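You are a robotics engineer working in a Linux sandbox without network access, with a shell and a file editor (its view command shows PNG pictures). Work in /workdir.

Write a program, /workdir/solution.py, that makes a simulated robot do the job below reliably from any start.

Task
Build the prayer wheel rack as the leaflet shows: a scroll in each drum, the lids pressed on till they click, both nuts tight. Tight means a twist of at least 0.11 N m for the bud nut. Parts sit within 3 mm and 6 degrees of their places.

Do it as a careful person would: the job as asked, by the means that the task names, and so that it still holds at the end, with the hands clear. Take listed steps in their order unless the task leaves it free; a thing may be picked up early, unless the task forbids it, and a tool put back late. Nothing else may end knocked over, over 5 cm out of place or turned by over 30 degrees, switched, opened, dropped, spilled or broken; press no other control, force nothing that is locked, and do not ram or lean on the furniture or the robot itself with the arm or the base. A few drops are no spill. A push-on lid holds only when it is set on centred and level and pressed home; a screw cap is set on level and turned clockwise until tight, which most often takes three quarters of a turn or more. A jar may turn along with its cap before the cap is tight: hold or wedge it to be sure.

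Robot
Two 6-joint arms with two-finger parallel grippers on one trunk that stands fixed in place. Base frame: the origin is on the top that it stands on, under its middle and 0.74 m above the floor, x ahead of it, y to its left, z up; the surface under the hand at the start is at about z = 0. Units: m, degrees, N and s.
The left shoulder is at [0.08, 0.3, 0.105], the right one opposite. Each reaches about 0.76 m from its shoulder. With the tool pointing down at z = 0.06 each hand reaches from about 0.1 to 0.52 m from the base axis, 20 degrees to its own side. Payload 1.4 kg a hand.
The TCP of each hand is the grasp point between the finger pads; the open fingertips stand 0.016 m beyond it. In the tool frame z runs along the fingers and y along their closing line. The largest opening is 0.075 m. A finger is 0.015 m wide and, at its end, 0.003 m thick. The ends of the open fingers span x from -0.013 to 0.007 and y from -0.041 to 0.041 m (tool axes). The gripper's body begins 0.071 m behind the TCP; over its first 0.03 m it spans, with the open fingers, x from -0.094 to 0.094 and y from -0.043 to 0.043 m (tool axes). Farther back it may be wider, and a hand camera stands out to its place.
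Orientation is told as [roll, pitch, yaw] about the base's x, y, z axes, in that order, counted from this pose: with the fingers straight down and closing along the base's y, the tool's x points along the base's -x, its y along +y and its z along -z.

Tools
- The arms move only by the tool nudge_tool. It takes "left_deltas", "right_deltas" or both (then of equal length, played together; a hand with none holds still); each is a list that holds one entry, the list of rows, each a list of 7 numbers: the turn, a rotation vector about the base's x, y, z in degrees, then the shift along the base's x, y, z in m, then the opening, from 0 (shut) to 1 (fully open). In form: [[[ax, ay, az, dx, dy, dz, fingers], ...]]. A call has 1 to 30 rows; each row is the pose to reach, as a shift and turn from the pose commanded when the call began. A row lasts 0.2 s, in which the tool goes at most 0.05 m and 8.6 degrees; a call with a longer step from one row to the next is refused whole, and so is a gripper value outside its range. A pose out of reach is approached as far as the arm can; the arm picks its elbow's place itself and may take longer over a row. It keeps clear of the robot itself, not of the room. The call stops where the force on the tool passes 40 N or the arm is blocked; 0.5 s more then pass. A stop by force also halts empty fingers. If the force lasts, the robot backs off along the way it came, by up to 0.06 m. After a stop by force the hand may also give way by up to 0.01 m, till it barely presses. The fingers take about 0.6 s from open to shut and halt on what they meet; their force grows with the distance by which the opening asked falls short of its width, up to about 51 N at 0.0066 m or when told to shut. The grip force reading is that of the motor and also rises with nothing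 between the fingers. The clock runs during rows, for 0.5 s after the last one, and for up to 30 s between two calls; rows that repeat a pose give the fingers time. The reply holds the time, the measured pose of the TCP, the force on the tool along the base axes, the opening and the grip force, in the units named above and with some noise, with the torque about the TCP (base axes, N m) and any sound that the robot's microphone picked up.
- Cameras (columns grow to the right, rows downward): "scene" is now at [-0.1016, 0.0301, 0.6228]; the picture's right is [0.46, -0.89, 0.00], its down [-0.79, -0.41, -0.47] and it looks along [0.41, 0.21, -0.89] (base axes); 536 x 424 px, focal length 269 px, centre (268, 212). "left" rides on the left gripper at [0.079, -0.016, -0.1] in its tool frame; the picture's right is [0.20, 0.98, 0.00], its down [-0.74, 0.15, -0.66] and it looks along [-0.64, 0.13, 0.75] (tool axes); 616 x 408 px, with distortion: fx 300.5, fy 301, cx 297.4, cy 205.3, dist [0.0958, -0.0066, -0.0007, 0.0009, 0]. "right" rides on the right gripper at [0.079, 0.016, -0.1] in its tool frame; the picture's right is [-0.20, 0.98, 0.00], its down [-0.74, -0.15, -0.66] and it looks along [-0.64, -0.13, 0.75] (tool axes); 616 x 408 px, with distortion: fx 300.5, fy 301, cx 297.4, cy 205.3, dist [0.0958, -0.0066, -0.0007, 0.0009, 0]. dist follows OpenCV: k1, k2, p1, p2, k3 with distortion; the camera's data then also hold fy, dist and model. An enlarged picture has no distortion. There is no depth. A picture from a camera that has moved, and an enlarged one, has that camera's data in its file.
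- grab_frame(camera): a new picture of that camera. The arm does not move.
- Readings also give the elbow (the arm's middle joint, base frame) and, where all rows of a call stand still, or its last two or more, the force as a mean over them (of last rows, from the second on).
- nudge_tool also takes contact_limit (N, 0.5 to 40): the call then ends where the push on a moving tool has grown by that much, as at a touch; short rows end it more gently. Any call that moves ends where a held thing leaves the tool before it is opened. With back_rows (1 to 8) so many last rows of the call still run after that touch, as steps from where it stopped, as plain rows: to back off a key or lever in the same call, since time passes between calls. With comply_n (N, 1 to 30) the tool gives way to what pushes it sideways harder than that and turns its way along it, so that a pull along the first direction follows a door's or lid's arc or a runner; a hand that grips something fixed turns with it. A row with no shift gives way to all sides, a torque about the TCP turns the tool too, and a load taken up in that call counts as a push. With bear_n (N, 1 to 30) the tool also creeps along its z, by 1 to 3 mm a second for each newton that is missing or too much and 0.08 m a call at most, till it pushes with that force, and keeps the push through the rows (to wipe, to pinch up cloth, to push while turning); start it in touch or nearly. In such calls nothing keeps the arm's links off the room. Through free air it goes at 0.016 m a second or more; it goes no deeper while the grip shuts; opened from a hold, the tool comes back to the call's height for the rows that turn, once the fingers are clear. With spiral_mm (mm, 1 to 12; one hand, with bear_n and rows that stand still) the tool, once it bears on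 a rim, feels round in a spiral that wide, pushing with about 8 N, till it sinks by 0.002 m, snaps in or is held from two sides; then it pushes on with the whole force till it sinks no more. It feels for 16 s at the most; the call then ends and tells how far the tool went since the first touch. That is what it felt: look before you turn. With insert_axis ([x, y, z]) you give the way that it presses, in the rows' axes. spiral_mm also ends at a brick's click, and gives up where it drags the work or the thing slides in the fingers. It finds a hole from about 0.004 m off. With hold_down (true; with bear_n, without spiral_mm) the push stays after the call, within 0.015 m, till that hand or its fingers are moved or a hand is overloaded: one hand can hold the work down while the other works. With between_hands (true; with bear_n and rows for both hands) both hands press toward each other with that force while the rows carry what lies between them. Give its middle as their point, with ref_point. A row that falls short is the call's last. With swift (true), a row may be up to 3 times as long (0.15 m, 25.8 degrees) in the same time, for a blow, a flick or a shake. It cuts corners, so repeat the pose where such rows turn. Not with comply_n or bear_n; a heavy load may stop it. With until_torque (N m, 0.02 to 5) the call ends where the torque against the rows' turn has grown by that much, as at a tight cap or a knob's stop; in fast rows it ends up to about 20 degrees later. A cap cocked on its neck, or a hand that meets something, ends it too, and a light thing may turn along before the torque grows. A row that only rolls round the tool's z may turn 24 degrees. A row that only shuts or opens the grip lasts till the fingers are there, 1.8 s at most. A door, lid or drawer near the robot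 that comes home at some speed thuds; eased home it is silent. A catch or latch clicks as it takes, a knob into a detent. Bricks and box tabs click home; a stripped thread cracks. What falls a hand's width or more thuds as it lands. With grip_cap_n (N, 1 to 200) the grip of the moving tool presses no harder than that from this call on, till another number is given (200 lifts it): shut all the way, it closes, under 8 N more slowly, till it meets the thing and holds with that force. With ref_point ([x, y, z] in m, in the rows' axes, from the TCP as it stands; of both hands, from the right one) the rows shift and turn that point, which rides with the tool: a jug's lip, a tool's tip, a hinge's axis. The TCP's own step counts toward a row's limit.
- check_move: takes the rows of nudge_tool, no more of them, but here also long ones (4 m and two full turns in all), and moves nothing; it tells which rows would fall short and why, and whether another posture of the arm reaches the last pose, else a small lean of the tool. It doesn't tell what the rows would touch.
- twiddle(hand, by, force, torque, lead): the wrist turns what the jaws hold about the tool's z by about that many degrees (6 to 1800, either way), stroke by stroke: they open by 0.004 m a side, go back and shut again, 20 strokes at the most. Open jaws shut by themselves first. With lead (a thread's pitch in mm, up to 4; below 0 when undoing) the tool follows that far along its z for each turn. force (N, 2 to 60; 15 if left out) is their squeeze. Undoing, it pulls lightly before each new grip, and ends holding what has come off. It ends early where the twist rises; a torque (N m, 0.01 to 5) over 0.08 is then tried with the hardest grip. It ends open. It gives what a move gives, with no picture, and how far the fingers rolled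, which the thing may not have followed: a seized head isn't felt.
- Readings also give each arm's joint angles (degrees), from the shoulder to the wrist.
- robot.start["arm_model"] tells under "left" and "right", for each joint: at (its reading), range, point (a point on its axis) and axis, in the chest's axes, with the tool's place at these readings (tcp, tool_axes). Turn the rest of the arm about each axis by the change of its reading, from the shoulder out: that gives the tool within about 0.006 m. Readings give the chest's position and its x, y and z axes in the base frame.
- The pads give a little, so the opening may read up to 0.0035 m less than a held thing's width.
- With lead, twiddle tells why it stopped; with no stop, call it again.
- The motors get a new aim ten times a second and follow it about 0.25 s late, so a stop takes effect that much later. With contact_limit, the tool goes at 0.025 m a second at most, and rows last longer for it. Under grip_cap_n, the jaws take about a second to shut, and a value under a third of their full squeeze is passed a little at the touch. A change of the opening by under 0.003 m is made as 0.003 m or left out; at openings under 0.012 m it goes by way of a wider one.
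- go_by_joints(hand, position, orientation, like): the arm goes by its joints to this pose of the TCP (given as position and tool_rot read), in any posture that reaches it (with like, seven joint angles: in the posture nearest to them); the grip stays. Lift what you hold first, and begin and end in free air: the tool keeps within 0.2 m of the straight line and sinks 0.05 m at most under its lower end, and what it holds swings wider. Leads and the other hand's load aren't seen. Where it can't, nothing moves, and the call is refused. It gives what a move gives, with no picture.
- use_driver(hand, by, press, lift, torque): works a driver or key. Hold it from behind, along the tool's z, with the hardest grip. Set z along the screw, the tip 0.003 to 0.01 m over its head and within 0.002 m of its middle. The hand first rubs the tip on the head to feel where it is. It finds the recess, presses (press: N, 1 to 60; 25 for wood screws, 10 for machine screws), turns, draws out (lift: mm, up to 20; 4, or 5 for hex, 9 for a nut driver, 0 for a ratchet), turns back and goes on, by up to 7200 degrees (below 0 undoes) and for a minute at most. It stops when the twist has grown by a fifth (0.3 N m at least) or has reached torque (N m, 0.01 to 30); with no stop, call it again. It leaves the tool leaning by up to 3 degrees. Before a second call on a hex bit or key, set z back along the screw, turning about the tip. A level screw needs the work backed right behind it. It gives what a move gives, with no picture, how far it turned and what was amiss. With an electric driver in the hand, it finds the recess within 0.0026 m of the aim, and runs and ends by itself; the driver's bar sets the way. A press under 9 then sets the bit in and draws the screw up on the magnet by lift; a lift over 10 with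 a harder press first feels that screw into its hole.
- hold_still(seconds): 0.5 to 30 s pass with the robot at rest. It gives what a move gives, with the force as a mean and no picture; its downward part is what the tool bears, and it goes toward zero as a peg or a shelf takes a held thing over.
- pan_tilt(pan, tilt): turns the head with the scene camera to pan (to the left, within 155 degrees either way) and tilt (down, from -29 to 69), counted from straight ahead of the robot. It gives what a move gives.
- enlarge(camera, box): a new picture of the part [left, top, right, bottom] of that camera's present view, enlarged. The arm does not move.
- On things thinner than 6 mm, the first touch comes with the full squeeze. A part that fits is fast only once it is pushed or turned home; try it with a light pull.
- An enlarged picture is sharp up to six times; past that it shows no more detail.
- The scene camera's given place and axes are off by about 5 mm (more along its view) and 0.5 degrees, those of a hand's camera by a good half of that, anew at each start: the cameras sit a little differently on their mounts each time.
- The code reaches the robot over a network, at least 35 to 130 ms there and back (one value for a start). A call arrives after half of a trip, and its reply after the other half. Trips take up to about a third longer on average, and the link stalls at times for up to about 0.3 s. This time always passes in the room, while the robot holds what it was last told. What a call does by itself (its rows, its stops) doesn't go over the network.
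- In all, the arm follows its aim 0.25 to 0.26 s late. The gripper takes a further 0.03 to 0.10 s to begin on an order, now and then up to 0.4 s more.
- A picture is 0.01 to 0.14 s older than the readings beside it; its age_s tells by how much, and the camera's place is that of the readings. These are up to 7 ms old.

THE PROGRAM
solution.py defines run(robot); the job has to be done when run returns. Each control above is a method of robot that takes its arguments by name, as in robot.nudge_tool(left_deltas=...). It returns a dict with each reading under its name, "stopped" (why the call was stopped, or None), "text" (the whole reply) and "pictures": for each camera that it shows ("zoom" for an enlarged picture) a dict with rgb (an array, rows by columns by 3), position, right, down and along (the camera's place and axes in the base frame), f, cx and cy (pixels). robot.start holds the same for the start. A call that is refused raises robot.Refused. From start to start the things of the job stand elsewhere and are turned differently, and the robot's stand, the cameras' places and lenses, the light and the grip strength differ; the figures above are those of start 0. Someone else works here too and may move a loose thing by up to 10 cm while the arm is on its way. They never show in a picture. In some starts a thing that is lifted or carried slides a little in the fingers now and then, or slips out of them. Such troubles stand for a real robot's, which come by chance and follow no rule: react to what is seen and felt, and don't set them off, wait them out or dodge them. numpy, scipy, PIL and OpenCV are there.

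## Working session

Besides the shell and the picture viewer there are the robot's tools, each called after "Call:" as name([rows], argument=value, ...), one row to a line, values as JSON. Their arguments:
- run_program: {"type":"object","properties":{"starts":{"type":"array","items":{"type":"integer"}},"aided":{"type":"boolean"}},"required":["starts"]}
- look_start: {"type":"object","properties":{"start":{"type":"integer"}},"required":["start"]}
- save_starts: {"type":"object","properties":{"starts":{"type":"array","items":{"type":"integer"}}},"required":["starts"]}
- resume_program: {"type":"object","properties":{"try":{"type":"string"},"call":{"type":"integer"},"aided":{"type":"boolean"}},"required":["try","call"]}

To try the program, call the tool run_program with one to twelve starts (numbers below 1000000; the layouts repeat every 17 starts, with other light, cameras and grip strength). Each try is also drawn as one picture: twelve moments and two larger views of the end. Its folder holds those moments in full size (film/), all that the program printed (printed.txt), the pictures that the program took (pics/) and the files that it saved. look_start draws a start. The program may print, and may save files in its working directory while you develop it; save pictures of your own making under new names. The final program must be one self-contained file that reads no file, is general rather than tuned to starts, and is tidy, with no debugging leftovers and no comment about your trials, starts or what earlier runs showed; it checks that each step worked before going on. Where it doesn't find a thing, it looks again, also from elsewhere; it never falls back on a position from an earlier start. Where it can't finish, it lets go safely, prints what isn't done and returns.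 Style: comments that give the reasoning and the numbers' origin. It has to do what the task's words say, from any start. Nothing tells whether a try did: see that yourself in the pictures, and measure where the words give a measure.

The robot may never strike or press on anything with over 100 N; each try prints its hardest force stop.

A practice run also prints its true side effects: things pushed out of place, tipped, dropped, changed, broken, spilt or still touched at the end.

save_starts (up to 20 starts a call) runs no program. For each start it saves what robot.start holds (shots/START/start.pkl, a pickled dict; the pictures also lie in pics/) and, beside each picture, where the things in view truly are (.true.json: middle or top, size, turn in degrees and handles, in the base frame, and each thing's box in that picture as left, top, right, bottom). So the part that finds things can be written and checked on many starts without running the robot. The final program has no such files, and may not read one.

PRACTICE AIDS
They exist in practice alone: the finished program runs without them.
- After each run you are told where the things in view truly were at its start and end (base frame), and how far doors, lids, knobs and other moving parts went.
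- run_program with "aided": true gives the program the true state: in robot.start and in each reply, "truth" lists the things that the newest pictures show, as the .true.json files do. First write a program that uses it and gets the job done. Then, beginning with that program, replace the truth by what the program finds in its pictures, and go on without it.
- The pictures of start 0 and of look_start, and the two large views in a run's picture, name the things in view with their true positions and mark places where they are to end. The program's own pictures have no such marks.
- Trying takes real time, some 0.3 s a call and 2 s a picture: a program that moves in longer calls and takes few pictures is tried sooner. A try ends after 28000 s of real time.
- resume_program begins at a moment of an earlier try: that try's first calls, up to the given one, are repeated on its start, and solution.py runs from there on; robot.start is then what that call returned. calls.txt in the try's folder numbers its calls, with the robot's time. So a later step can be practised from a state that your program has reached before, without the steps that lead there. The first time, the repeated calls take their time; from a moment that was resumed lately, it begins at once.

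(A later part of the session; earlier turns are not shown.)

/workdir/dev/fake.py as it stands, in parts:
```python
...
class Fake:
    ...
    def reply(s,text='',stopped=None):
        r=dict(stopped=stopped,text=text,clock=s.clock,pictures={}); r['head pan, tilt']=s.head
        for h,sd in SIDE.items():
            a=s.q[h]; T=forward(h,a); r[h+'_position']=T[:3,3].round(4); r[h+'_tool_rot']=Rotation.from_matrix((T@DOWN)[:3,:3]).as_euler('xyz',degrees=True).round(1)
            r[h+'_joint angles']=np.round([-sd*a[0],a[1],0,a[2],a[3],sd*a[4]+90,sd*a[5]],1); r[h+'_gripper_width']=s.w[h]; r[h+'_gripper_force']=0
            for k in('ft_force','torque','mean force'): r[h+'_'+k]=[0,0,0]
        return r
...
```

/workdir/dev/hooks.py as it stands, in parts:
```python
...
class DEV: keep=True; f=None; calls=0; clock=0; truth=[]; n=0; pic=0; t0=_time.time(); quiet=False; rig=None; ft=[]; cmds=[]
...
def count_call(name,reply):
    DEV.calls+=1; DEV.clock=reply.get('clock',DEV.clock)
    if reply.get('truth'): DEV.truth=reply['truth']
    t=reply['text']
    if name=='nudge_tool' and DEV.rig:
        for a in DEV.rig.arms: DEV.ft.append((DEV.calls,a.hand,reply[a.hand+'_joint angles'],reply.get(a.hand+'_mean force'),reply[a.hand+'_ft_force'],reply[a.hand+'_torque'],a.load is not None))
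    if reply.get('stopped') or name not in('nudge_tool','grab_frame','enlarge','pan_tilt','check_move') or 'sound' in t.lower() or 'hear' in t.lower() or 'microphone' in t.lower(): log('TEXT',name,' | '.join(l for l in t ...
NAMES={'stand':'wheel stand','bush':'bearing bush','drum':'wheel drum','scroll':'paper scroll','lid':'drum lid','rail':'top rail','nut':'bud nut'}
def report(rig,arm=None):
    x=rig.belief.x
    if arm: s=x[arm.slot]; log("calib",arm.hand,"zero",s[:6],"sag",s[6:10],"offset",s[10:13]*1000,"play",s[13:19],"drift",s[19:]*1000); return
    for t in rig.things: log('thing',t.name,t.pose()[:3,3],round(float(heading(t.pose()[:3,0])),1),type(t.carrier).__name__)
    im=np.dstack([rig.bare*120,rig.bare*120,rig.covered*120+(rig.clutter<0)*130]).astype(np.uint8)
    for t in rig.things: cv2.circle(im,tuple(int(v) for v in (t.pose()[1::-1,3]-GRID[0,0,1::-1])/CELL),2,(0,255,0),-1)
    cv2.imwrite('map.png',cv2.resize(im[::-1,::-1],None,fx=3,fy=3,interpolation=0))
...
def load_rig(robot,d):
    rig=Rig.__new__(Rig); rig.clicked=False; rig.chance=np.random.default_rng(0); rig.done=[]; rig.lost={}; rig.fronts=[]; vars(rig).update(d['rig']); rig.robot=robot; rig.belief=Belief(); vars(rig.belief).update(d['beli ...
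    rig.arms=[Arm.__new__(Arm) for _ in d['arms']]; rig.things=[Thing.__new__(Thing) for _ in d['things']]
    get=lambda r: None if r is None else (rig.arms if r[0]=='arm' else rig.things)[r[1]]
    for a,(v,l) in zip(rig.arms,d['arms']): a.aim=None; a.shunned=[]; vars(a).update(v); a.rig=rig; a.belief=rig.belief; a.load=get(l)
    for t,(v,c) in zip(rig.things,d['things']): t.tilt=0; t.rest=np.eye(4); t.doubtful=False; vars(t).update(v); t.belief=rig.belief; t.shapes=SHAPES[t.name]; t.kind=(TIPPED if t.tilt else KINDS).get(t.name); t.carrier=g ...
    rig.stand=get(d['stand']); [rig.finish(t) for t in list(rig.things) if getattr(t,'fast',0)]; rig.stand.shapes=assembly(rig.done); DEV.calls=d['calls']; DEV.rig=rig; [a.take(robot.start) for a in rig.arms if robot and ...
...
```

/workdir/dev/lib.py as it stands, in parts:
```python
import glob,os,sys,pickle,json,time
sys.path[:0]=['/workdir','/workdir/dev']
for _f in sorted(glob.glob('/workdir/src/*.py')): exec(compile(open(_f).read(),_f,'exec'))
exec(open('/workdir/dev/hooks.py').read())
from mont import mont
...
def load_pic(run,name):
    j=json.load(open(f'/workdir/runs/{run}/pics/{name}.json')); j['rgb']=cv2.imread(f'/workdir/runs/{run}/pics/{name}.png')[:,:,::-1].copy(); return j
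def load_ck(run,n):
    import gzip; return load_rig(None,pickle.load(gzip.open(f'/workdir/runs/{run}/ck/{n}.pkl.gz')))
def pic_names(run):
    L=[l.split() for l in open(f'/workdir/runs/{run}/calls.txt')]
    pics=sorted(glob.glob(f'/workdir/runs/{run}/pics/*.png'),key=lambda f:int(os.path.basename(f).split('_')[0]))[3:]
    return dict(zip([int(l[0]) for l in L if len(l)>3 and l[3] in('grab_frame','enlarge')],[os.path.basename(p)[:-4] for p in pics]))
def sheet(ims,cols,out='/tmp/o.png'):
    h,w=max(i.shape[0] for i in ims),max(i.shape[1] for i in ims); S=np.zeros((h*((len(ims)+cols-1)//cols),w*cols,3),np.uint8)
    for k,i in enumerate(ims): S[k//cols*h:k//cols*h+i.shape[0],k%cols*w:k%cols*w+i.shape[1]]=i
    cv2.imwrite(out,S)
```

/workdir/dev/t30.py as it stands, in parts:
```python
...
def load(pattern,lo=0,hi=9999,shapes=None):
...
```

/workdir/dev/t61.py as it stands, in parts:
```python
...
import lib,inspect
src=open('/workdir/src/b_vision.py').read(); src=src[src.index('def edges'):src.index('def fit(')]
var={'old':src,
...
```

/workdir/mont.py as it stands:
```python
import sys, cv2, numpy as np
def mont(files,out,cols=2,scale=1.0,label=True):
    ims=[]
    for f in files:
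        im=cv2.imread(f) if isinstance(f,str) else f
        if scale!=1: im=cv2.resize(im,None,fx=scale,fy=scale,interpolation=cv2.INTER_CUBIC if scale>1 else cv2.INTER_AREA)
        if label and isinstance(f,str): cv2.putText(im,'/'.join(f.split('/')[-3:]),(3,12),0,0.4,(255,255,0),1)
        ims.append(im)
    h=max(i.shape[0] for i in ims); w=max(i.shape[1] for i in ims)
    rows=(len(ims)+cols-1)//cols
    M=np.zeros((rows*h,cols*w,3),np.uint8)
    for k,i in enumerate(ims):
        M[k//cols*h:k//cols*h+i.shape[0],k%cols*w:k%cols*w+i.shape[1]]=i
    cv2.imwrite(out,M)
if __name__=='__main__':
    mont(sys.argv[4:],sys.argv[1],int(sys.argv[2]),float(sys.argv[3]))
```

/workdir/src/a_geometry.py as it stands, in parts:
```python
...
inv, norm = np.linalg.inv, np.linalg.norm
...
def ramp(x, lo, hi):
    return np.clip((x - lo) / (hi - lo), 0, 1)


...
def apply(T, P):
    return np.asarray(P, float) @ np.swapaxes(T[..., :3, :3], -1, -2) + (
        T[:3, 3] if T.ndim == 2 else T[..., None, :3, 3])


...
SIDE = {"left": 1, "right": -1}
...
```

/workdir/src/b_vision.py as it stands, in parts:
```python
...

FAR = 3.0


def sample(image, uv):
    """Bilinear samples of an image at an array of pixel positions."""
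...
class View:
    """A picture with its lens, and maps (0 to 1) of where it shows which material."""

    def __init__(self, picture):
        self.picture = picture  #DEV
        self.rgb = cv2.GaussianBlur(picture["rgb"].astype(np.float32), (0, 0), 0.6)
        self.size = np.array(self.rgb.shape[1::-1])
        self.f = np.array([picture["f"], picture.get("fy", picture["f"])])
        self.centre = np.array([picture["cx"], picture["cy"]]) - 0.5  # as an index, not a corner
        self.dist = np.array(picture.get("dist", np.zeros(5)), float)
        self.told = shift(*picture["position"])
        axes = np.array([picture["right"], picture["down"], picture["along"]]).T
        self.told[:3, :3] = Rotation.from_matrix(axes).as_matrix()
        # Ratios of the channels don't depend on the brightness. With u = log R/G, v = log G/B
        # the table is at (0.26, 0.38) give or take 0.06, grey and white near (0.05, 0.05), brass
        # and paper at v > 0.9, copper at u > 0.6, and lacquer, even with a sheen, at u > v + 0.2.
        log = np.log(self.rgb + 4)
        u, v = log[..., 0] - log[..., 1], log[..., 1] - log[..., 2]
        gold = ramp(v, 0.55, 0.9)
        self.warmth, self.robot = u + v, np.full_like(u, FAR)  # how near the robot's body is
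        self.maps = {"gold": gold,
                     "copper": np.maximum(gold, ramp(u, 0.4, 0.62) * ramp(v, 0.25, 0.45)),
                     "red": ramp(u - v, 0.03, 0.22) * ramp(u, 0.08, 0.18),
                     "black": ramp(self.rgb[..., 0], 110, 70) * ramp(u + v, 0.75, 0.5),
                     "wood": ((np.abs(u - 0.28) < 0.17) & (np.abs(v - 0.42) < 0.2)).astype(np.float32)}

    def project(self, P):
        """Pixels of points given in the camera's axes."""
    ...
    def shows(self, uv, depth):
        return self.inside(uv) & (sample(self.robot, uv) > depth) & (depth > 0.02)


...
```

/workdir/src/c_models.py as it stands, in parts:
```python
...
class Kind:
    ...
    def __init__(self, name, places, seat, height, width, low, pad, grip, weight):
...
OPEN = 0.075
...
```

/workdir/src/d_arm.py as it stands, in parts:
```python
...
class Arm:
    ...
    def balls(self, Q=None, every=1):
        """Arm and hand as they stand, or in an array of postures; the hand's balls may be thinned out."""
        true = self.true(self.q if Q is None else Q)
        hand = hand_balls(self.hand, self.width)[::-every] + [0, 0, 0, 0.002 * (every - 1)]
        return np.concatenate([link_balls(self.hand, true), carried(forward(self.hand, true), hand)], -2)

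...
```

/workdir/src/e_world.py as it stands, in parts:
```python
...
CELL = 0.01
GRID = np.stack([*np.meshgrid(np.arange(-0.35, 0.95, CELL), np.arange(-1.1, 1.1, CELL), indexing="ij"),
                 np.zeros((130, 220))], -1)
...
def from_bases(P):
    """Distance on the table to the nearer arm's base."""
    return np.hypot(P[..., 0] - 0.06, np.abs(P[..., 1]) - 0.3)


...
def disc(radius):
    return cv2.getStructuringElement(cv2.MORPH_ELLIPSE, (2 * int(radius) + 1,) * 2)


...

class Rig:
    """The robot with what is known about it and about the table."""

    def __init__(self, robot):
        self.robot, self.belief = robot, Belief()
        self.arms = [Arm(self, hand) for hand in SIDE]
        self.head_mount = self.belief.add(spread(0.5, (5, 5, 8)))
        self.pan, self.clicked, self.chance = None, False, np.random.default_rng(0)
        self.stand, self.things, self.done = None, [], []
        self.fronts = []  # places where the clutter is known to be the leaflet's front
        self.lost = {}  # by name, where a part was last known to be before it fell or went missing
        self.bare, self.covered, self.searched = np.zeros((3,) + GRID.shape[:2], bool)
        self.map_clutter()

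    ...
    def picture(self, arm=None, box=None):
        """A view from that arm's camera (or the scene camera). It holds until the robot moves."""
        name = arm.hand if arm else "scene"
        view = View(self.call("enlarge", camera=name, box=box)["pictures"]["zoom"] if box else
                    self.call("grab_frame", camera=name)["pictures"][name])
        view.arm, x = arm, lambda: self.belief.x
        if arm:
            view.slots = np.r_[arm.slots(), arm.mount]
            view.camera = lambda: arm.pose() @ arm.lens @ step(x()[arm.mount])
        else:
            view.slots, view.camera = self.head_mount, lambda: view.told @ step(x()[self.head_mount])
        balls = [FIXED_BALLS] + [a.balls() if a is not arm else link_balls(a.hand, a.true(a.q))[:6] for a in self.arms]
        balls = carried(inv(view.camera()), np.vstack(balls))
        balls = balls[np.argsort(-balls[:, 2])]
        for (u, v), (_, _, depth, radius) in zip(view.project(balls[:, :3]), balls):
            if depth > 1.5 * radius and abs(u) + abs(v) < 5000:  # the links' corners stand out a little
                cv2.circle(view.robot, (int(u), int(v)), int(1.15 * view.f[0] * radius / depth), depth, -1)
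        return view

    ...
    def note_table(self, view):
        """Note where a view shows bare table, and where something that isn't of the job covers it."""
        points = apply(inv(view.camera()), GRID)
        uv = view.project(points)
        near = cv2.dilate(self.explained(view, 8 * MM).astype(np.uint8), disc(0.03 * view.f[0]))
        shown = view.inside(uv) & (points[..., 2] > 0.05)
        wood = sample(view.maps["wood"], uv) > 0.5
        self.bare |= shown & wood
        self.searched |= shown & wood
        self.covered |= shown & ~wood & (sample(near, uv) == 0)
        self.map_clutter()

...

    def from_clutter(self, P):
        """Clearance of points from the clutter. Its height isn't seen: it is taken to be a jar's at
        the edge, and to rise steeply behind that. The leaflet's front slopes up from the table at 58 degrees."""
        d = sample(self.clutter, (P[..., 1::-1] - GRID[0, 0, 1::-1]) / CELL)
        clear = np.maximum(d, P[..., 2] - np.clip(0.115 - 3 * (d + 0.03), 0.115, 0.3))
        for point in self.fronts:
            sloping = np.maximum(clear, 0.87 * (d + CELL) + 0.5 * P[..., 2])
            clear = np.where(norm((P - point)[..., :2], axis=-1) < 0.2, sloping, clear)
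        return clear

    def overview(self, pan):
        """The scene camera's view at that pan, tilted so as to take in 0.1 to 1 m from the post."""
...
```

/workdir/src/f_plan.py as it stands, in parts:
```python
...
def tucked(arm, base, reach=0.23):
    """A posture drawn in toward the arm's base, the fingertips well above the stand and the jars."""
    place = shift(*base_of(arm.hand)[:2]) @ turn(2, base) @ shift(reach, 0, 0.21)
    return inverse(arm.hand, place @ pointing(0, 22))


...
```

```bash
cd /workdir; export OMP_NUM_THREADS=1; grep -l "hardest press" runs/02*/log.txt; cat > /tmp/e2.py <<'E'
import sys; sys.path.insert(0,'/workdir/dev'); from ed import *
sub('b_vision','def __init__(self, picture):','def __init__(self, picture, cast=(0, 0)):')
sub('b_vision','''        # Ratios of the channels don't depend on the brightness. With u = log R/G, v = log G/B
        # the table is at (0.26, 0.38) give or take 0.06, grey and white near (0.05, 0.05), brass
        # and paper at v > 0.9, copper at u > 0.6, and lacquer, even with a sheen, at u > v + 0.2.
        log = np.log(self.rgb + 4)
        u, v = log[..., 0] - log[..., 1], log[..., 1] - log[..., 2]
        gold = ramp(v, 0.55, 0.9)
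''','''        # Ratios of the channels don't depend on the brightness. With u = log R/G, v = log G/B, less
        # the camera's cast, the table is at WOOD, grey and white are near (0.05, 0.05), brass and
        # paper at v > 0.9, copper at u > 0.6, and lacquer, even with a sheen, at u > v + 0.2.
        self.hue = (-np.diff(np.log(self.rgb + 4)) - cast).astype(np.float32)
        u, v = self.hue[..., 0], self.hue[..., 1]
        gold = ramp(v, 0.55, 0.9)
''')
sub('b_vision','''FAR = 3.0
''','''FAR = 3.0
WOOD = np.array([0.26, 0.4])  # the table's colour in a camera of average cast
''')
sub('b_vision','''                     "wood": (''','''                     "wall": ramp(u + v, 0.42, 0.34) * ramp(u, -0.08, 0),
                     "wood": (''')
sub('e_world','''class Rig:
''','''def colour_cast(picture):
    """By how much a camera shows the table, just in front of the robot, off its average colour."""
    view = View(picture)
    points = apply(inv(view.told), GRID[norm(GRID - (0.3, 0, 0), axis=-1) < 0.35])
    uv = view.project(points)
    uv = uv[view.shows(uv, points[:, 2]) & (sample(view.maps["wood"], uv) > 0.9)]
    return np.median(sample(view.hue, uv), 0) - WOOD if len(uv) > 30 else np.zeros(2)


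class Rig:
''')
sub('e_world','''        self.bare, self.covered, self.searched = np.zeros((3,) + GRID.shape[:2], bool)
''','''        self.casts = {name: colour_cast(robot.start["pictures"][name]) for name in ("scene", *SIDE)}
        self.bare, self.covered, self.searched, self.pale, self.printed = np.zeros((5,) + GRID.shape[:2], bool)
''')
sub('e_world','''camera=name)["pictures"][name])''','''camera=name)["pictures"][name], self.casts[name])''')
cut('e_world','''        self.covered |= shown & ~wood''','''    def from_clutter(''','''        other = shown & ~wood & (sample(near, uv) == 0)
        self.covered |= other
        self.pale |= other & (sample(view.maps["wall"], uv) > 0.5)
        self.printed |= other & (sample(view.maps["red"], uv) > 0.9)
        self.map_clutter()

    def map_clutter(self):
        """Signed distances to the patches that were never seen bare (jars, leaflet), and to the walls.
        A wall is wide and pale, without the leaflet's red drawings, and goes on where an arm hides it."""
        def shaped(mask, *steps):
            for operation, cells in steps:
                mask = cv2.morphologyEx(mask.astype(np.uint8), operation, disc(cells)) > 0
            return mask

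        def distances(mask):
            outside, inside = (cv2.distanceTransform(m.astype(np.uint8), cv2.DIST_L2, 5) for m in (~mask, mask))
            return (np.minimum(outside, 50) - np.minimum(inside, 50) - 1) * CELL

        self.clutter = distances(shaped(self.covered & ~self.bare, (cv2.MORPH_OPEN, 1), (cv2.MORPH_CLOSE, 2)))
        free = shaped(self.bare, (cv2.MORPH_OPEN, 2)) | (from_bases(GRID) < 0.13)
        free |= shaped(self.printed & ~self.bare, (cv2.MORPH_OPEN, 1), (cv2.MORPH_DILATE, 10))
        self.walls = distances(shaped(self.pale & ~free, (cv2.MORPH_OPEN, 5), (cv2.MORPH_CLOSE, 15)) & ~free)

''')
sub('e_world','''        d = sample(self.clutter, (P[..., 1::-1] - GRID[0, 0, 1::-1]) / CELL)
''','''        d, walls = (sample(image, (P[..., 1::-1] - GRID[0, 0, 1::-1]) / CELL) for image in (self.clutter, self.walls))
''')
sub('e_world','''        return clear

''','''        return np.minimum(clear, walls)

''')
sub('/workdir/dev/hooks.py',"if reply.get('stopped') or name","if reply.get('stopped') or 'leant' in t or name")
sub('/workdir/dev/hooks.py',"rig.fronts=[];","rig.fronts=[]; rig.casts=dict(scene=0,left=0,right=0); rig.pale,rig.printed=np.zeros((2,)+GRID.shape[:2],bool); rig.walls=np.full(GRID.shape[:2],0.5,np.float32);")
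sub('/workdir/dev/hooks.py',"np.dstack([rig.bare*120,","np.dstack([np.maximum(rig.bare*120,(rig.walls<0)*255),")
E
python /tmp/e2.py; cat > dev/t76.py <<'E'
from lib import *
import gzip
DEV.quiet=True
runs=[os.path.basename(r) for r in sorted(glob.glob('/workdir/runs/02[578]_*'))]; ims=[]
for run in runs:
    cks=sorted(int(os.path.basename(f).split('.')[0]) for f in glob.glob(f'/workdir/runs/{run}/ck/*'))
    rig=load_ck(run,cks[0]); N=pic_names(run); cast=colour_cast(load_pic(run,'000_scene'))
    for k in('bare','covered','pale','printed'): getattr(rig,k)[:]=False
    for a in rig.arms: a.q=tucked(a,60*SIDE[a.hand]); a.width=OPEN
    for c in [c for c in sorted(N) if 'scene' in N[c]][:3]:
        pic=load_pic(run,N[c]); rig.casts['scene']=cast; rig.call=lambda *a,**k: dict(pictures=dict(scene=pic)); rig.note_table(rig.picture())
    im=np.dstack([np.maximum(rig.bare*120,(rig.walls<0)*255),rig.bare*120,rig.covered*120+(rig.clutter<0)*130]).astype(np.uint8)
    ft=pickle.load(open(f'/workdir/runs/{run}/ft.pkl','rb'))[0]; out=[]
    for a in rig.arms:
        side=SIDE[a.hand]; J=np.array([f[2] for f in ft if f[1]==a.hand]); C=[f[0] for f in ft if f[1]==a.hand]
        Q=np.c_[-side*J[:,0],J[:,1],J[:,3],J[:,4],side*(J[:,5]-90),side*J[:,6]]; B=a.balls(Q,every=3)
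        d=(sample(rig.walls,(B[...,1::-1]-GRID[0,0,1::-1])/CELL)-B[...,3]); k=d.min(1).argmin(); out.append('%s %.3f call %d ball %d at %s'%(a.hand,d.min(),C[k],d[k].argmin(),B[k,d[k].argmin(),:3].round(2)))
        if run.endswith('168') and side>0: print(sorted({(C[i],round(float(d[i].min()),3)) for i in np.flatnonzero(d.min(1)<0.02)}))
    print(run[-3:],out)
    im=cv2.resize(im[::-1,::-1],None,fx=2,fy=2,interpolation=0); cv2.putText(im,run[-3:],(3,14),0,0.5,(0,255,0),2); ims.append(im)
sheet(ims,4)
E
cd dev; python t76.py
```

```text
runs/028_start168/log.txt
121 ['left 0.017 call 887 ball 25 at [0.19 0.53 0.3 ]', 'right 0.209 call 189 ball 27 at [ 0.46 -0.27  0.12]']
123 ['left 0.010 call 192 ball 25 at [0.15 0.55 0.28]', 'right 0.205 call 379 ball 25 at [0.13 0.26 0.17]']
124 ['left 0.112 call 169 ball 25 at [0.04 0.56 0.1 ]', 'right 0.050 call 161 ball 25 at [ 0.24 -0.5   0.29]']
127 ['left -0.025 call 83 ball 25 at [0.14 0.56 0.29]', 'right 0.194 call 301 ball 25 at [-0.12 -0.05  0.16]']
128 ['left 0.021 call 160 ball 25 at [-0.05  0.52  0.15]', 'right 0.324 call 705 ball 27 at [ 0.38 -0.43  0.21]']
131 ['left 0.101 call 2651 ball 32 at [0.05 0.85 0.19]', 'right 0.002 call 2763 ball 25 at [ 0.28 -0.51  0.22]']
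137 ['left 0.114 call 51 ball 6 at [-0.05  0.34  0.39]', 'right 0.175 call 1083 ball 25 at [ 0.47 -0.19  0.14]']
140 ['left -0.007 call 554 ball 5 at [-0.03  0.37  0.33]', 'right 0.261 call 719 ball 27 at [ 0.49 -0.04  0.11]']
153 ['left 0.151 call 269 ball 25 at [0.08 0.58 0.12]', 'right 0.048 call 928 ball 25 at [ 0.24 -0.51  0.29]']
157 ['left 0.010 call 933 ball 25 at [0.15 0.55 0.28]', 'right 0.169 call 806 ball 32 at [ 0.65 -0.19  0.17]']
158 ['left 0.109 call 137 ball 25 at [0.03 0.56 0.12]', 'right 0.017 call 271 ball 23 at [ 0.3  -0.44  0.32]']
161 ['left -0.037 call 999 ball 25 at [0.14 0.56 0.29]', 'right 0.093 call 204 ball 27 at [ 0.51 -0.05  0.16]']
165 ['left 0.151 call 504 ball 23 at [0.19 0.8  0.21]', 'right 0.044 call 853 ball 25 at [ 0.24 -0.5   0.29]']
[(119, 0.012), (122, 0.011), (126, 0.011), (130, 0.011), (133, 0.011), (135, 0.011), (140, 0.011), (144, 0.011), (148, 0.011), (152, 0.011), (156, 0.011), (157, 0.011), (161, 0.011), (164, 0.011), (168, 0.011), (172, 0.011), (175, 0.011), (177, 0.011), (182, 0.011), (186, 0.011), (190, 0.011), (194, 0.011), (198, 0.011), (199, 0.011), (203, 0.011), (206, 0.011), (210, 0.011), (214, 0.011), (217, 0.011), (219, 0.011), (224, 0.011), (228, 0.011), (232, 0.011), (236, 0.011), (240, 0.011), (241, 0.011), (245, 0.011), (248, 0.011), (252, 0.011), (256, 0.011), (259, 0.011), (261, 0.011), (266, 0.011), (270, 0.011), (274, 0.011), (278, 0.011), (282, 0.011), (286, 0.011), (290, 0.011), (294, 0.011), (298, 0.011), (302, 0.011), (306, 0.011), (310, 0.011), (314, 0.011), (315, 0.011), (319, 0.011), (322, 0.011), (326, 0.011), (330, 0.011), (333, 0.011), (335, 0.011), (340, 0.011), (344, 0.011), (348, 0.011), (352, 0.011), (353, 0.011), (357, 0.011), (360, 0.011), (363, 0.011), (367, 0.011), (371, 0.011), (375, 0.011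), (379, 0.011), (383, 0.011), (386, 0.011), (388, 0.011), (393, 0.011), (397, 0.011), (401, 0.011), (405, 0.011), (409, 0.011), (410, 0.011), (414, 0.011), (417, 0.011), (421, 0.011), (425, 0.011), (428, 0.011), (430, 0.011), (435, 0.011), (439, 0.011), (443, 0.011), (447, 0.011), (448, 0.011), (452, 0.011), (455, -0.042), (459, 0.013), (461, 0.013), (465, 0.013), (505, -0.026), (509, 0.011), (552, -0.029), (556, 0.013), (600, 0.013), (604, 0.013), (608, 0.013), (612, 0.013), (616, 0.013), (620, 0.013), (624, 0.013), (628, 0.013), (632, 0.013), (636, 0.013), (640, 0.013), (644, 0.013), (648, 0.013), (650, 0.013), (654, 0.013), (699, -0.023), (703, 0.012), (747, 0.012), (751, 0.012), (755, 0.012), (759, 0.012), (763, 0.012), (766, 0.012), (768, 0.012), (773, 0.012), (777, 0.012), (781, 0.012), (785, 0.012), (789, 0.012), (793, 0.012), (797, 0.012), (801, 0.012), (803, 0.012), (807, 0.012), (850, 0.012), (854, 0.012), (856, 0.012), (857, 0.012), (859, 0.012), (864, 0.012), (868, 0.012), (872, 0.012), (876, 0.012), (880, 0.012), (884, 0.012), (887, 0.012), (889, 0.012), (894, 0.012), (898, 0.012), (902, 0.012), (906, 0.012), (910, 0.012), (911, 0.012), (915, 0.012), (918, -0.041), (922, 0.014), (924, 0.013), (928, 0.013), (969, -0.023), (973, 0.013), (1017, -0.025), (1021, 0.012), (1064, -0.026), (1068, 0.013), (1111, -0.031), (1115, 0.011), (1189, 0.012), (1192, 0.012), (1196, 0.012), (1200, 0.012), (1203, 0.012), (1205, 0.012), (1210, 0.012), (1214, 0.012), (1218, 0.012), (1222, 0.012), (1226, 0.012), (1230, 0.012), (1234, 0.012), (1238, 0.012), (1242, 0.012), (1243, 0.012), (1247, 0.012), (1250, 0.012), (1254, 0.012), (1258, 0.012), (1261, 0.012), (1263, 0.012), (1268, 0.012), (1272, 0.012), (1276, 0.012), (1280, 0.012), (1284, 0.012), (1286, 0.012), (1288, 0.012), (1290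, 0.012), (1292, 0.012), (1293, 0.012), (1297, 0.012), (1300, 0.012), (1304, 0.012), (1308, 0.012), (1312, 0.012), (1316, 0.012), (1320, 0.012), (1323, 0.012), (1325, 0.012), (1330, 0.012), (1334, 0.012), (1338, 0.012), (1342, 0.012), (1346, 0.012), (1348, 0.012), (1350, 0.012), (1352, 0.012), (1354, 0.012), (1355, 0.012), (1359, 0.012), (1362, 0.012), (1417, 0.013), (1420, 0.013), (1423, 0.013), (1426, 0.013), (1428, 0.013), (1430, 0.013), (1434, 0.013), (1437, 0.013), (1440, 0.013), (1443, 0.013), (1446, 0.013), (1449, 0.013), (1450, 0.013), (1453, 0.013), (1456, 0.013), (1460, 0.013), (1464, 0.013), (1467, 0.013), (1469, 0.013), (1474, 0.013), (1478, 0.013), (1482, 0.013), (1486, 0.013), (1488, 0.013), (1492, 0.013), (1496, 0.013), (1500, 0.013), (1504, 0.013), (1508, 0.013), (1512, 0.013), (1516, 0.013), (1520, 0.013), (1524, 0.013), (1528, 0.013), (1532, 0.013), (1536, 0.013), (1540, 0.013), (1544, 0.013), (1548, 0.013), (1552, 0.013), (1556, 0.013), (1560, 0.013), (1564, 0.013), (1568, 0.013), (1572, 0.013), (1576, 0.013), (1577, 0.013), (1581, 0.013), (1584, 0.013), (1588, 0.013), (1592, 0.013), (1596, 0.013), (1600, 0.013), (1604, 0.013), (1608, 0.013), (1612, 0.013), (1616, 0.013), (1618, 0.013), (1620, 0.012), (1622, 0.012), (1624, 0.012), (1628, 0.012), (1630, 0.012), (1632, 0.012), (1633, 0.012), (1635, 0.012), (1639, 0.012), (1641, 0.012), (1643, 0.012), (1644, 0.012), (1646, 0.012), (1649, 0.012), (1652, 0.012), (1655, 0.012), (1659, 0.012), (1661, 0.012), (1663, 0.012), (1664, 0.012), (1666, 0.012), (1670, 0.012), (1672, 0.012), (1674, 0.012), (1675, 0.012), (1677, 0.012), (1680, 0.012), (1684, 0.012), (1686, 0.012), (1688, 0.012), (1689, 0.012), (1691, 0.012), (1695, 0.012), (1697, 0.012), (1699, 0.012), (1700, 0.012), (1702, 0.012), (1705, 0.012), (1709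, 0.012), (1711, 0.012), (1713, 0.012), (1714, 0.012), (1716, 0.012), (1720, 0.012), (1722, 0.012), (1724, 0.012), (1725, 0.012), (1727, 0.012), (1731, 0.012), (1733, 0.012), (1735, 0.012), (1736, 0.012), (1738, 0.012), (1741, 0.012), (1744, 0.012), (1748, 0.012), (1750, 0.012), (1752, 0.012), (1753, 0.012), (1755, 0.012), (1758, 0.012), (1761, 0.012), (1764, 0.012), (1768, 0.012), (1770, 0.012), (1772, 0.012), (1773, 0.012), (1775, 0.012), (1778, 0.012), (1782, 0.012), (1784, 0.012), (1786, 0.012), (1787, 0.012), (1789, 0.012), (1792, 0.012), (1796, 0.012), (1798, 0.012), (1800, 0.012), (1801, 0.012), (1803, 0.012), (1807, 0.012), (1809, 0.012), (1811, 0.012), (1812, 0.012), (1814, 0.012), (1817, 0.012), (1821, 0.012), (1823, 0.012), (1825, 0.012), (1826, 0.012), (1828, 0.012), (1832, 0.012), (1834, 0.012), (1836, 0.012), (1837, 0.012), (1839, 0.012), (1843, 0.012), (1845, 0.012), (1847, 0.012), (1848, 0.012), (1850, 0.012), (1854, 0.012), (1856, 0.012), (1858, 0.012), (1859, 0.012), (1861, 0.012), (1865, 0.012), (1867, 0.012), (1869, 0.012), (1871, 0.012), (1872, 0.012), (1875, 0.012), (1878, 0.012), (1882, 0.012), (1886, 0.012), (1890, 0.012), (1894, 0.012), (1898, 0.012), (1901, 0.012), (1903, 0.012), (1908, 0.012), (1912, 0.012), (1916, 0.012), (1920, 0.012), (1922, 0.012), (1926, 0.012), (1930, 0.012), (1934, 0.012), (1935, 0.012), (1939, 0.012), (1942, 0.012), (1946, 0.012), (1950, 0.012), (1954, 0.012), (1958, 0.012), (1962, 0.012), (1966, 0.012), (1970, 0.012), (1972, 0.012), (1974, 0.012), (1976, 0.012), (1978, 0.012), (1981, 0.012), (1984, 0.012), (1988, 0.012), (1990, 0.012), (1992, 0.012), (1993, 0.012), (1995, 0.012), (1999, 0.012), (2001, 0.012), (2003, 0.012), (2004, 0.012), (2006, 0.012), (2010, 0.012), (2012, 0.012), (2014, 0.012), (2015, 0.012), (2017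, 0.012), (2021, 0.012), (2023, 0.012), (2025, 0.012), (2026, 0.012), (2028, 0.012), (2032, 0.012), (2034, 0.012), (2036, 0.012), (2037, 0.012), (2039, 0.012), (2043, 0.012), (2045, 0.012), (2047, 0.012), (2048, 0.012), (2050, 0.012), (2054, 0.012), (2056, 0.012), (2058, 0.012), (2059, 0.012), (2061, 0.012), (2065, 0.012), (2067, 0.012), (2069, 0.012), (2070, 0.012), (2072, 0.012), (2076, 0.012), (2078, 0.012), (2080, 0.012), (2081, 0.012), (2083, 0.012), (2087, 0.012), (2089, 0.012), (2091, 0.012), (2092, 0.012), (2094, 0.012), (2098, 0.012), (2100, 0.012), (2102, 0.012), (2103, 0.012), (2105, 0.012), (2109, 0.012), (2111, 0.012), (2113, 0.012), (2114, 0.012), (2116, 0.012), (2120, 0.012), (2122, 0.012), (2124, 0.012), (2125, 0.012), (2127, 0.012), (2131, 0.012), (2133, 0.012), (2135, 0.012), (2136, 0.012), (2138, 0.012), (2142, 0.012), (2144, 0.012), (2146, 0.012), (2147, 0.012), (2149, 0.012), (2153, 0.012), (2155, 0.012), (2157, 0.012), (2159, 0.012), (2161, 0.012), (2162, 0.012), (2164, 0.012), (2168, 0.012), (2170, 0.012), (2172, 0.012), (2174, 0.012), (2176, 0.012), (2178, 0.012), (2180, 0.012), (2181, 0.012), (2183, 0.012), (2187, 0.012), (2189, 0.012), (2191, 0.012), (2193, 0.012), (2195, 0.012), (2197, 0.012), (2199, 0.012), (2200, 0.012), (2202, 0.012)]
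168 ['left -0.042 call 455 ball 25 at [0.18 0.61 0.29]', 'right 0.130 call 363 ball 57 at [ 0.69 -0.2   0.07]']
```

View /tmp/o.png

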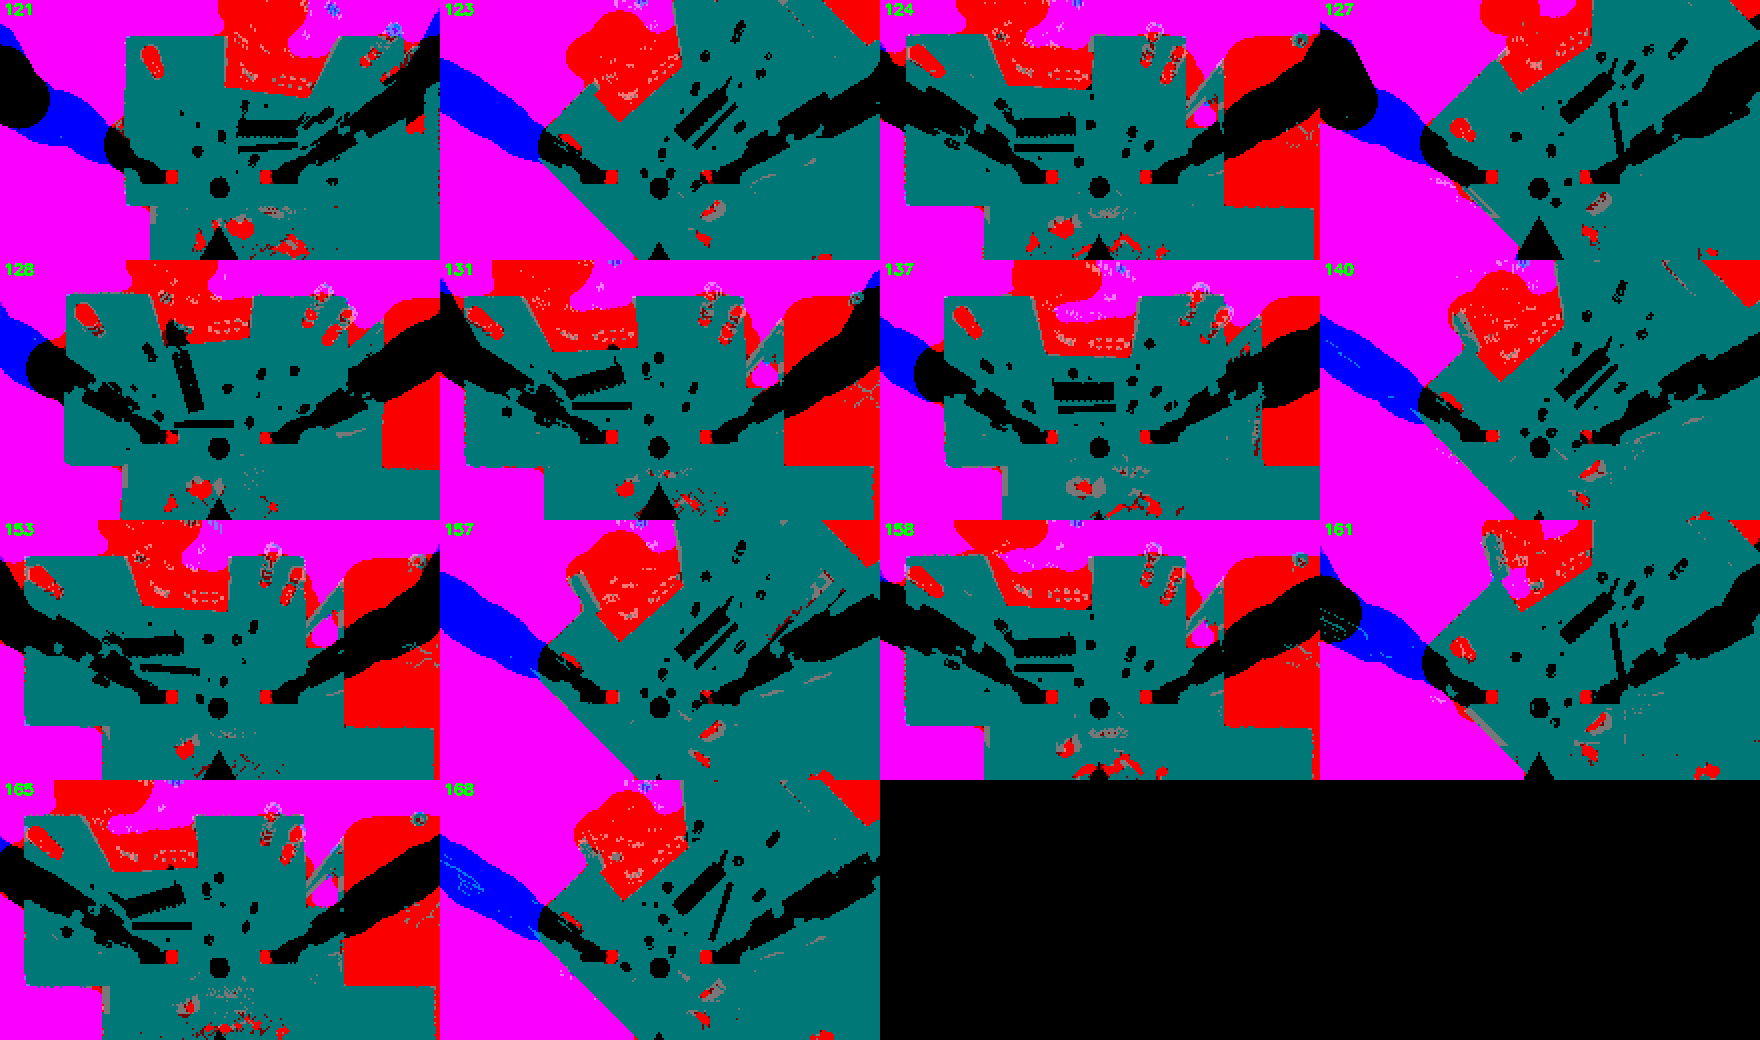

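```bash
cd /workdir; wc -l src/*.py dev/hooks.py; ls bak | tail -5; cat src/a_geometry.py
```

```text
   151 src/a_geometry.py
   329 src/b_vision.py
   152 src/c_models.py
   309 src/d_arm.py
   394 src/e_world.py
   455 src/f_plan.py
   346 src/g_skills.py
   219 src/h_job.py
    70 dev/hooks.py
  2425 total
src_022
src_025
src_026pre
src_027pre
src_028
import contextlib
import copy
import itertools
import re

import cv2
import numpy as np
from scipy.spatial.transform import Rotation

inv, norm = np.linalg.inv, np.linalg.norm
MM = 1e-3
UP = np.array([0, 0, 1.0])


# ---------------------------------------------------------------------------------------------
# Rigid motions. A pose is a 4 x 4 matrix; a small step is (rotation vector in rad, shift in m).
# ---------------------------------------------------------------------------------------------

def unit(v):
    return v / np.maximum(norm(v, axis=-1, keepdims=True), 1e-12)


def ramp(x, lo, hi):
    return np.clip((x - lo) / (hi - lo), 0, 1)


def shift(x=0.0, y=0.0, z=0.0):
    T = np.eye(4)
    T[:3, 3] = x, y, z
    return T


def turn(axis, degrees):
    """Rotation about axis 0, 1 or 2; an array of angles gives an array of poses."""
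    a = np.radians(degrees)
    i, j = (axis + 1) % 3, (axis + 2) % 3
    T = np.zeros(np.shape(a) + (4, 4))
    T[..., axis, axis] = T[..., 3, 3] = 1
    T[..., i, i] = T[..., j, j] = np.cos(a)
    T[..., j, i] = np.sin(a)
    T[..., i, j] = -np.sin(a)
    return T


def step(d):
    T = shift(*d[3:])
    T[:3, :3] = Rotation.from_rotvec(d[:3]).as_matrix()
    return T


def gap(A, B):
    """The step, in A's axes, that leads from pose A to pose B."""
    T = inv(A) @ B
    return np.r_[Rotation.from_matrix(T[:3, :3]).as_rotvec(), T[:3, 3]]


def apply(T, P):
    return np.asarray(P, float) @ np.swapaxes(T[..., :3, :3], -1, -2) + (
        T[:3, 3] if T.ndim == 2 else T[..., None, :3, 3])


def miss(T, goal, point):
    """The turn, and the shift of a point that rides with T, that lead to the goal; in the base's axes."""
    return np.r_[Rotation.from_matrix(goal[:3, :3] @ T[:3, :3].T).as_rotvec(), apply(goal, point) - apply(T, point)]


def spread(degrees, mm):
    """Covariance of a step, from standard deviations (one number or one per axis)."""
    return np.diag(np.r_[np.radians(degrees) * np.ones(3), np.multiply(mm, MM) * np.ones(3)] ** 2)


def moved_on(cov, T):
    """The covariance of a step, told in the axes of a pose T that rides with it."""
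    A = np.kron(np.eye(2), T[:3, :3].T)
    A[3:, :3] = T[:3, :3].T @ np.cross(np.eye(3), T[:3, 3]).T
    return A @ cov @ A.T


def heading(v):
    return np.degrees(np.arctan2(v[..., 1], v[..., 0]))


# ---------------------------------------------------------------------------------------------
# Arm kinematics. The lengths are those of robot.start["arm_model"]. Joints, in degrees: base,
# shoulder, elbow, wrist pitch, wrist yaw, roll, with the same signs for both arms.
# ---------------------------------------------------------------------------------------------

SIDE = {"left": 1, "right": -1}
SHOULDER, UPPER_ARM, FOREARM, ELBOW_BEND, WRIST = 0.02, 0.264, 0.25224, 13.76, 0.074
ROLL_TO_TCP = shift(0.044, 0, 0.1662)
DOWN = turn(1, 180)  # the tool at orientation [0, 0, 0]
LIMITS = np.array([[-148, -88, 14, -88, -88, -118], [148, 118, 175, 88, 88, 118]])


def base_of(hand):
    return np.array([0.06, 0.3 * SIDE[hand], 0.105])


def links(hand, q):
    """Poses of shoulder, elbow, wrist pitch, wrist yaw and TCP; q may be an array of postures."""
    q = np.asarray(q, float).T
    shoulder = shift(*base_of(hand)) @ turn(2, q[0]) @ shift(x=SHOULDER) @ turn(1, q[1])
    elbow = shoulder @ shift(z=UPPER_ARM) @ turn(1, q[2] - ELBOW_BEND)
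    pitch = elbow @ shift(z=FOREARM) @ turn(1, q[3] + ELBOW_BEND - 180)
    yaw = pitch @ shift(z=-WRIST) @ turn(0, q[4])
    return shoulder, elbow, pitch, yaw, yaw @ turn(2, q[5]) @ DOWN @ ROLL_TO_TCP


def forward(hand, q):
    return links(hand, q)[-1]


def jacobian(hand, q):
    """The TCP's turn and shift (base axes) per radian of each joint; q may be an array of postures."""
    shoulder, elbow, pitch, yaw, tool = links(hand, q)
    joints = ((shift(*base_of(hand)) + 0 * tool, 2), (shoulder, 1), (elbow, 1), (pitch, 1), (yaw, 0), (yaw, 2))
    return np.stack([np.concatenate([T[..., :3, k], np.cross(T[..., :3, k], (tool - T)[..., :3, 3])], -1)
                     for T, k in joints], -1)


def inverse(hand, T):
    """The posture (elbow up) for a TCP pose or an array of them; NaN where out of reach."""
    T = T @ inv(ROLL_TO_TCP) @ DOWN
    c = T[..., :3, 3] - base_of(hand)
    base = heading(c)
    M = turn(2, -base) @ T
    pitch = np.arctan2(M[..., 0, 2], M[..., 2, 2])
    r = np.hypot(c[..., 0], c[..., 1]) + WRIST * np.sin(pitch) - SHOULDER
    z = c[..., 2] + WRIST * np.cos(pitch)
    cosine = (r * r + z * z - UPPER_ARM ** 2 - FOREARM ** 2) / (2 * UPPER_ARM * FOREARM)
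    bend = np.arccos(np.where(np.abs(cosine) <= 1, cosine, np.nan))
    lift = np.arctan2(r, z) - np.arctan2(FOREARM * np.sin(bend), UPPER_ARM + FOREARM * np.cos(bend))
    lift, elbow = np.degrees(lift), np.degrees(bend) + ELBOW_BEND
    return np.stack([base, lift, elbow, np.degrees(pitch) + 180 - lift - elbow,
                     np.degrees(np.arcsin(np.clip(-M[..., 1, 2], -1, 1))),
                     np.degrees(np.arctan2(M[..., 1, 0], M[..., 1, 1]))], -1)


def room_in_joints(q):
    """Degrees left to the nearest joint limit; below 0 for a posture that can't be taken."""
    return np.nan_to_num(np.minimum(q - LIMITS[0], LIMITS[1] - q).min(-1), nan=-99)


def spare_reach(q):
    """How much farther the arm would reach with its elbow straight."""
    return (UPPER_ARM + FOREARM) * (1 - np.cos(np.radians(q[..., 2] - ELBOW_BEND) / 2))


def pointing(yaw, tilt):
    """Tool orientation with a level closing line, the fingers tilted from plumb toward yaw."""
    return turn(2, yaw) @ turn(1, -np.asarray(tilt)) @ DOWN
```

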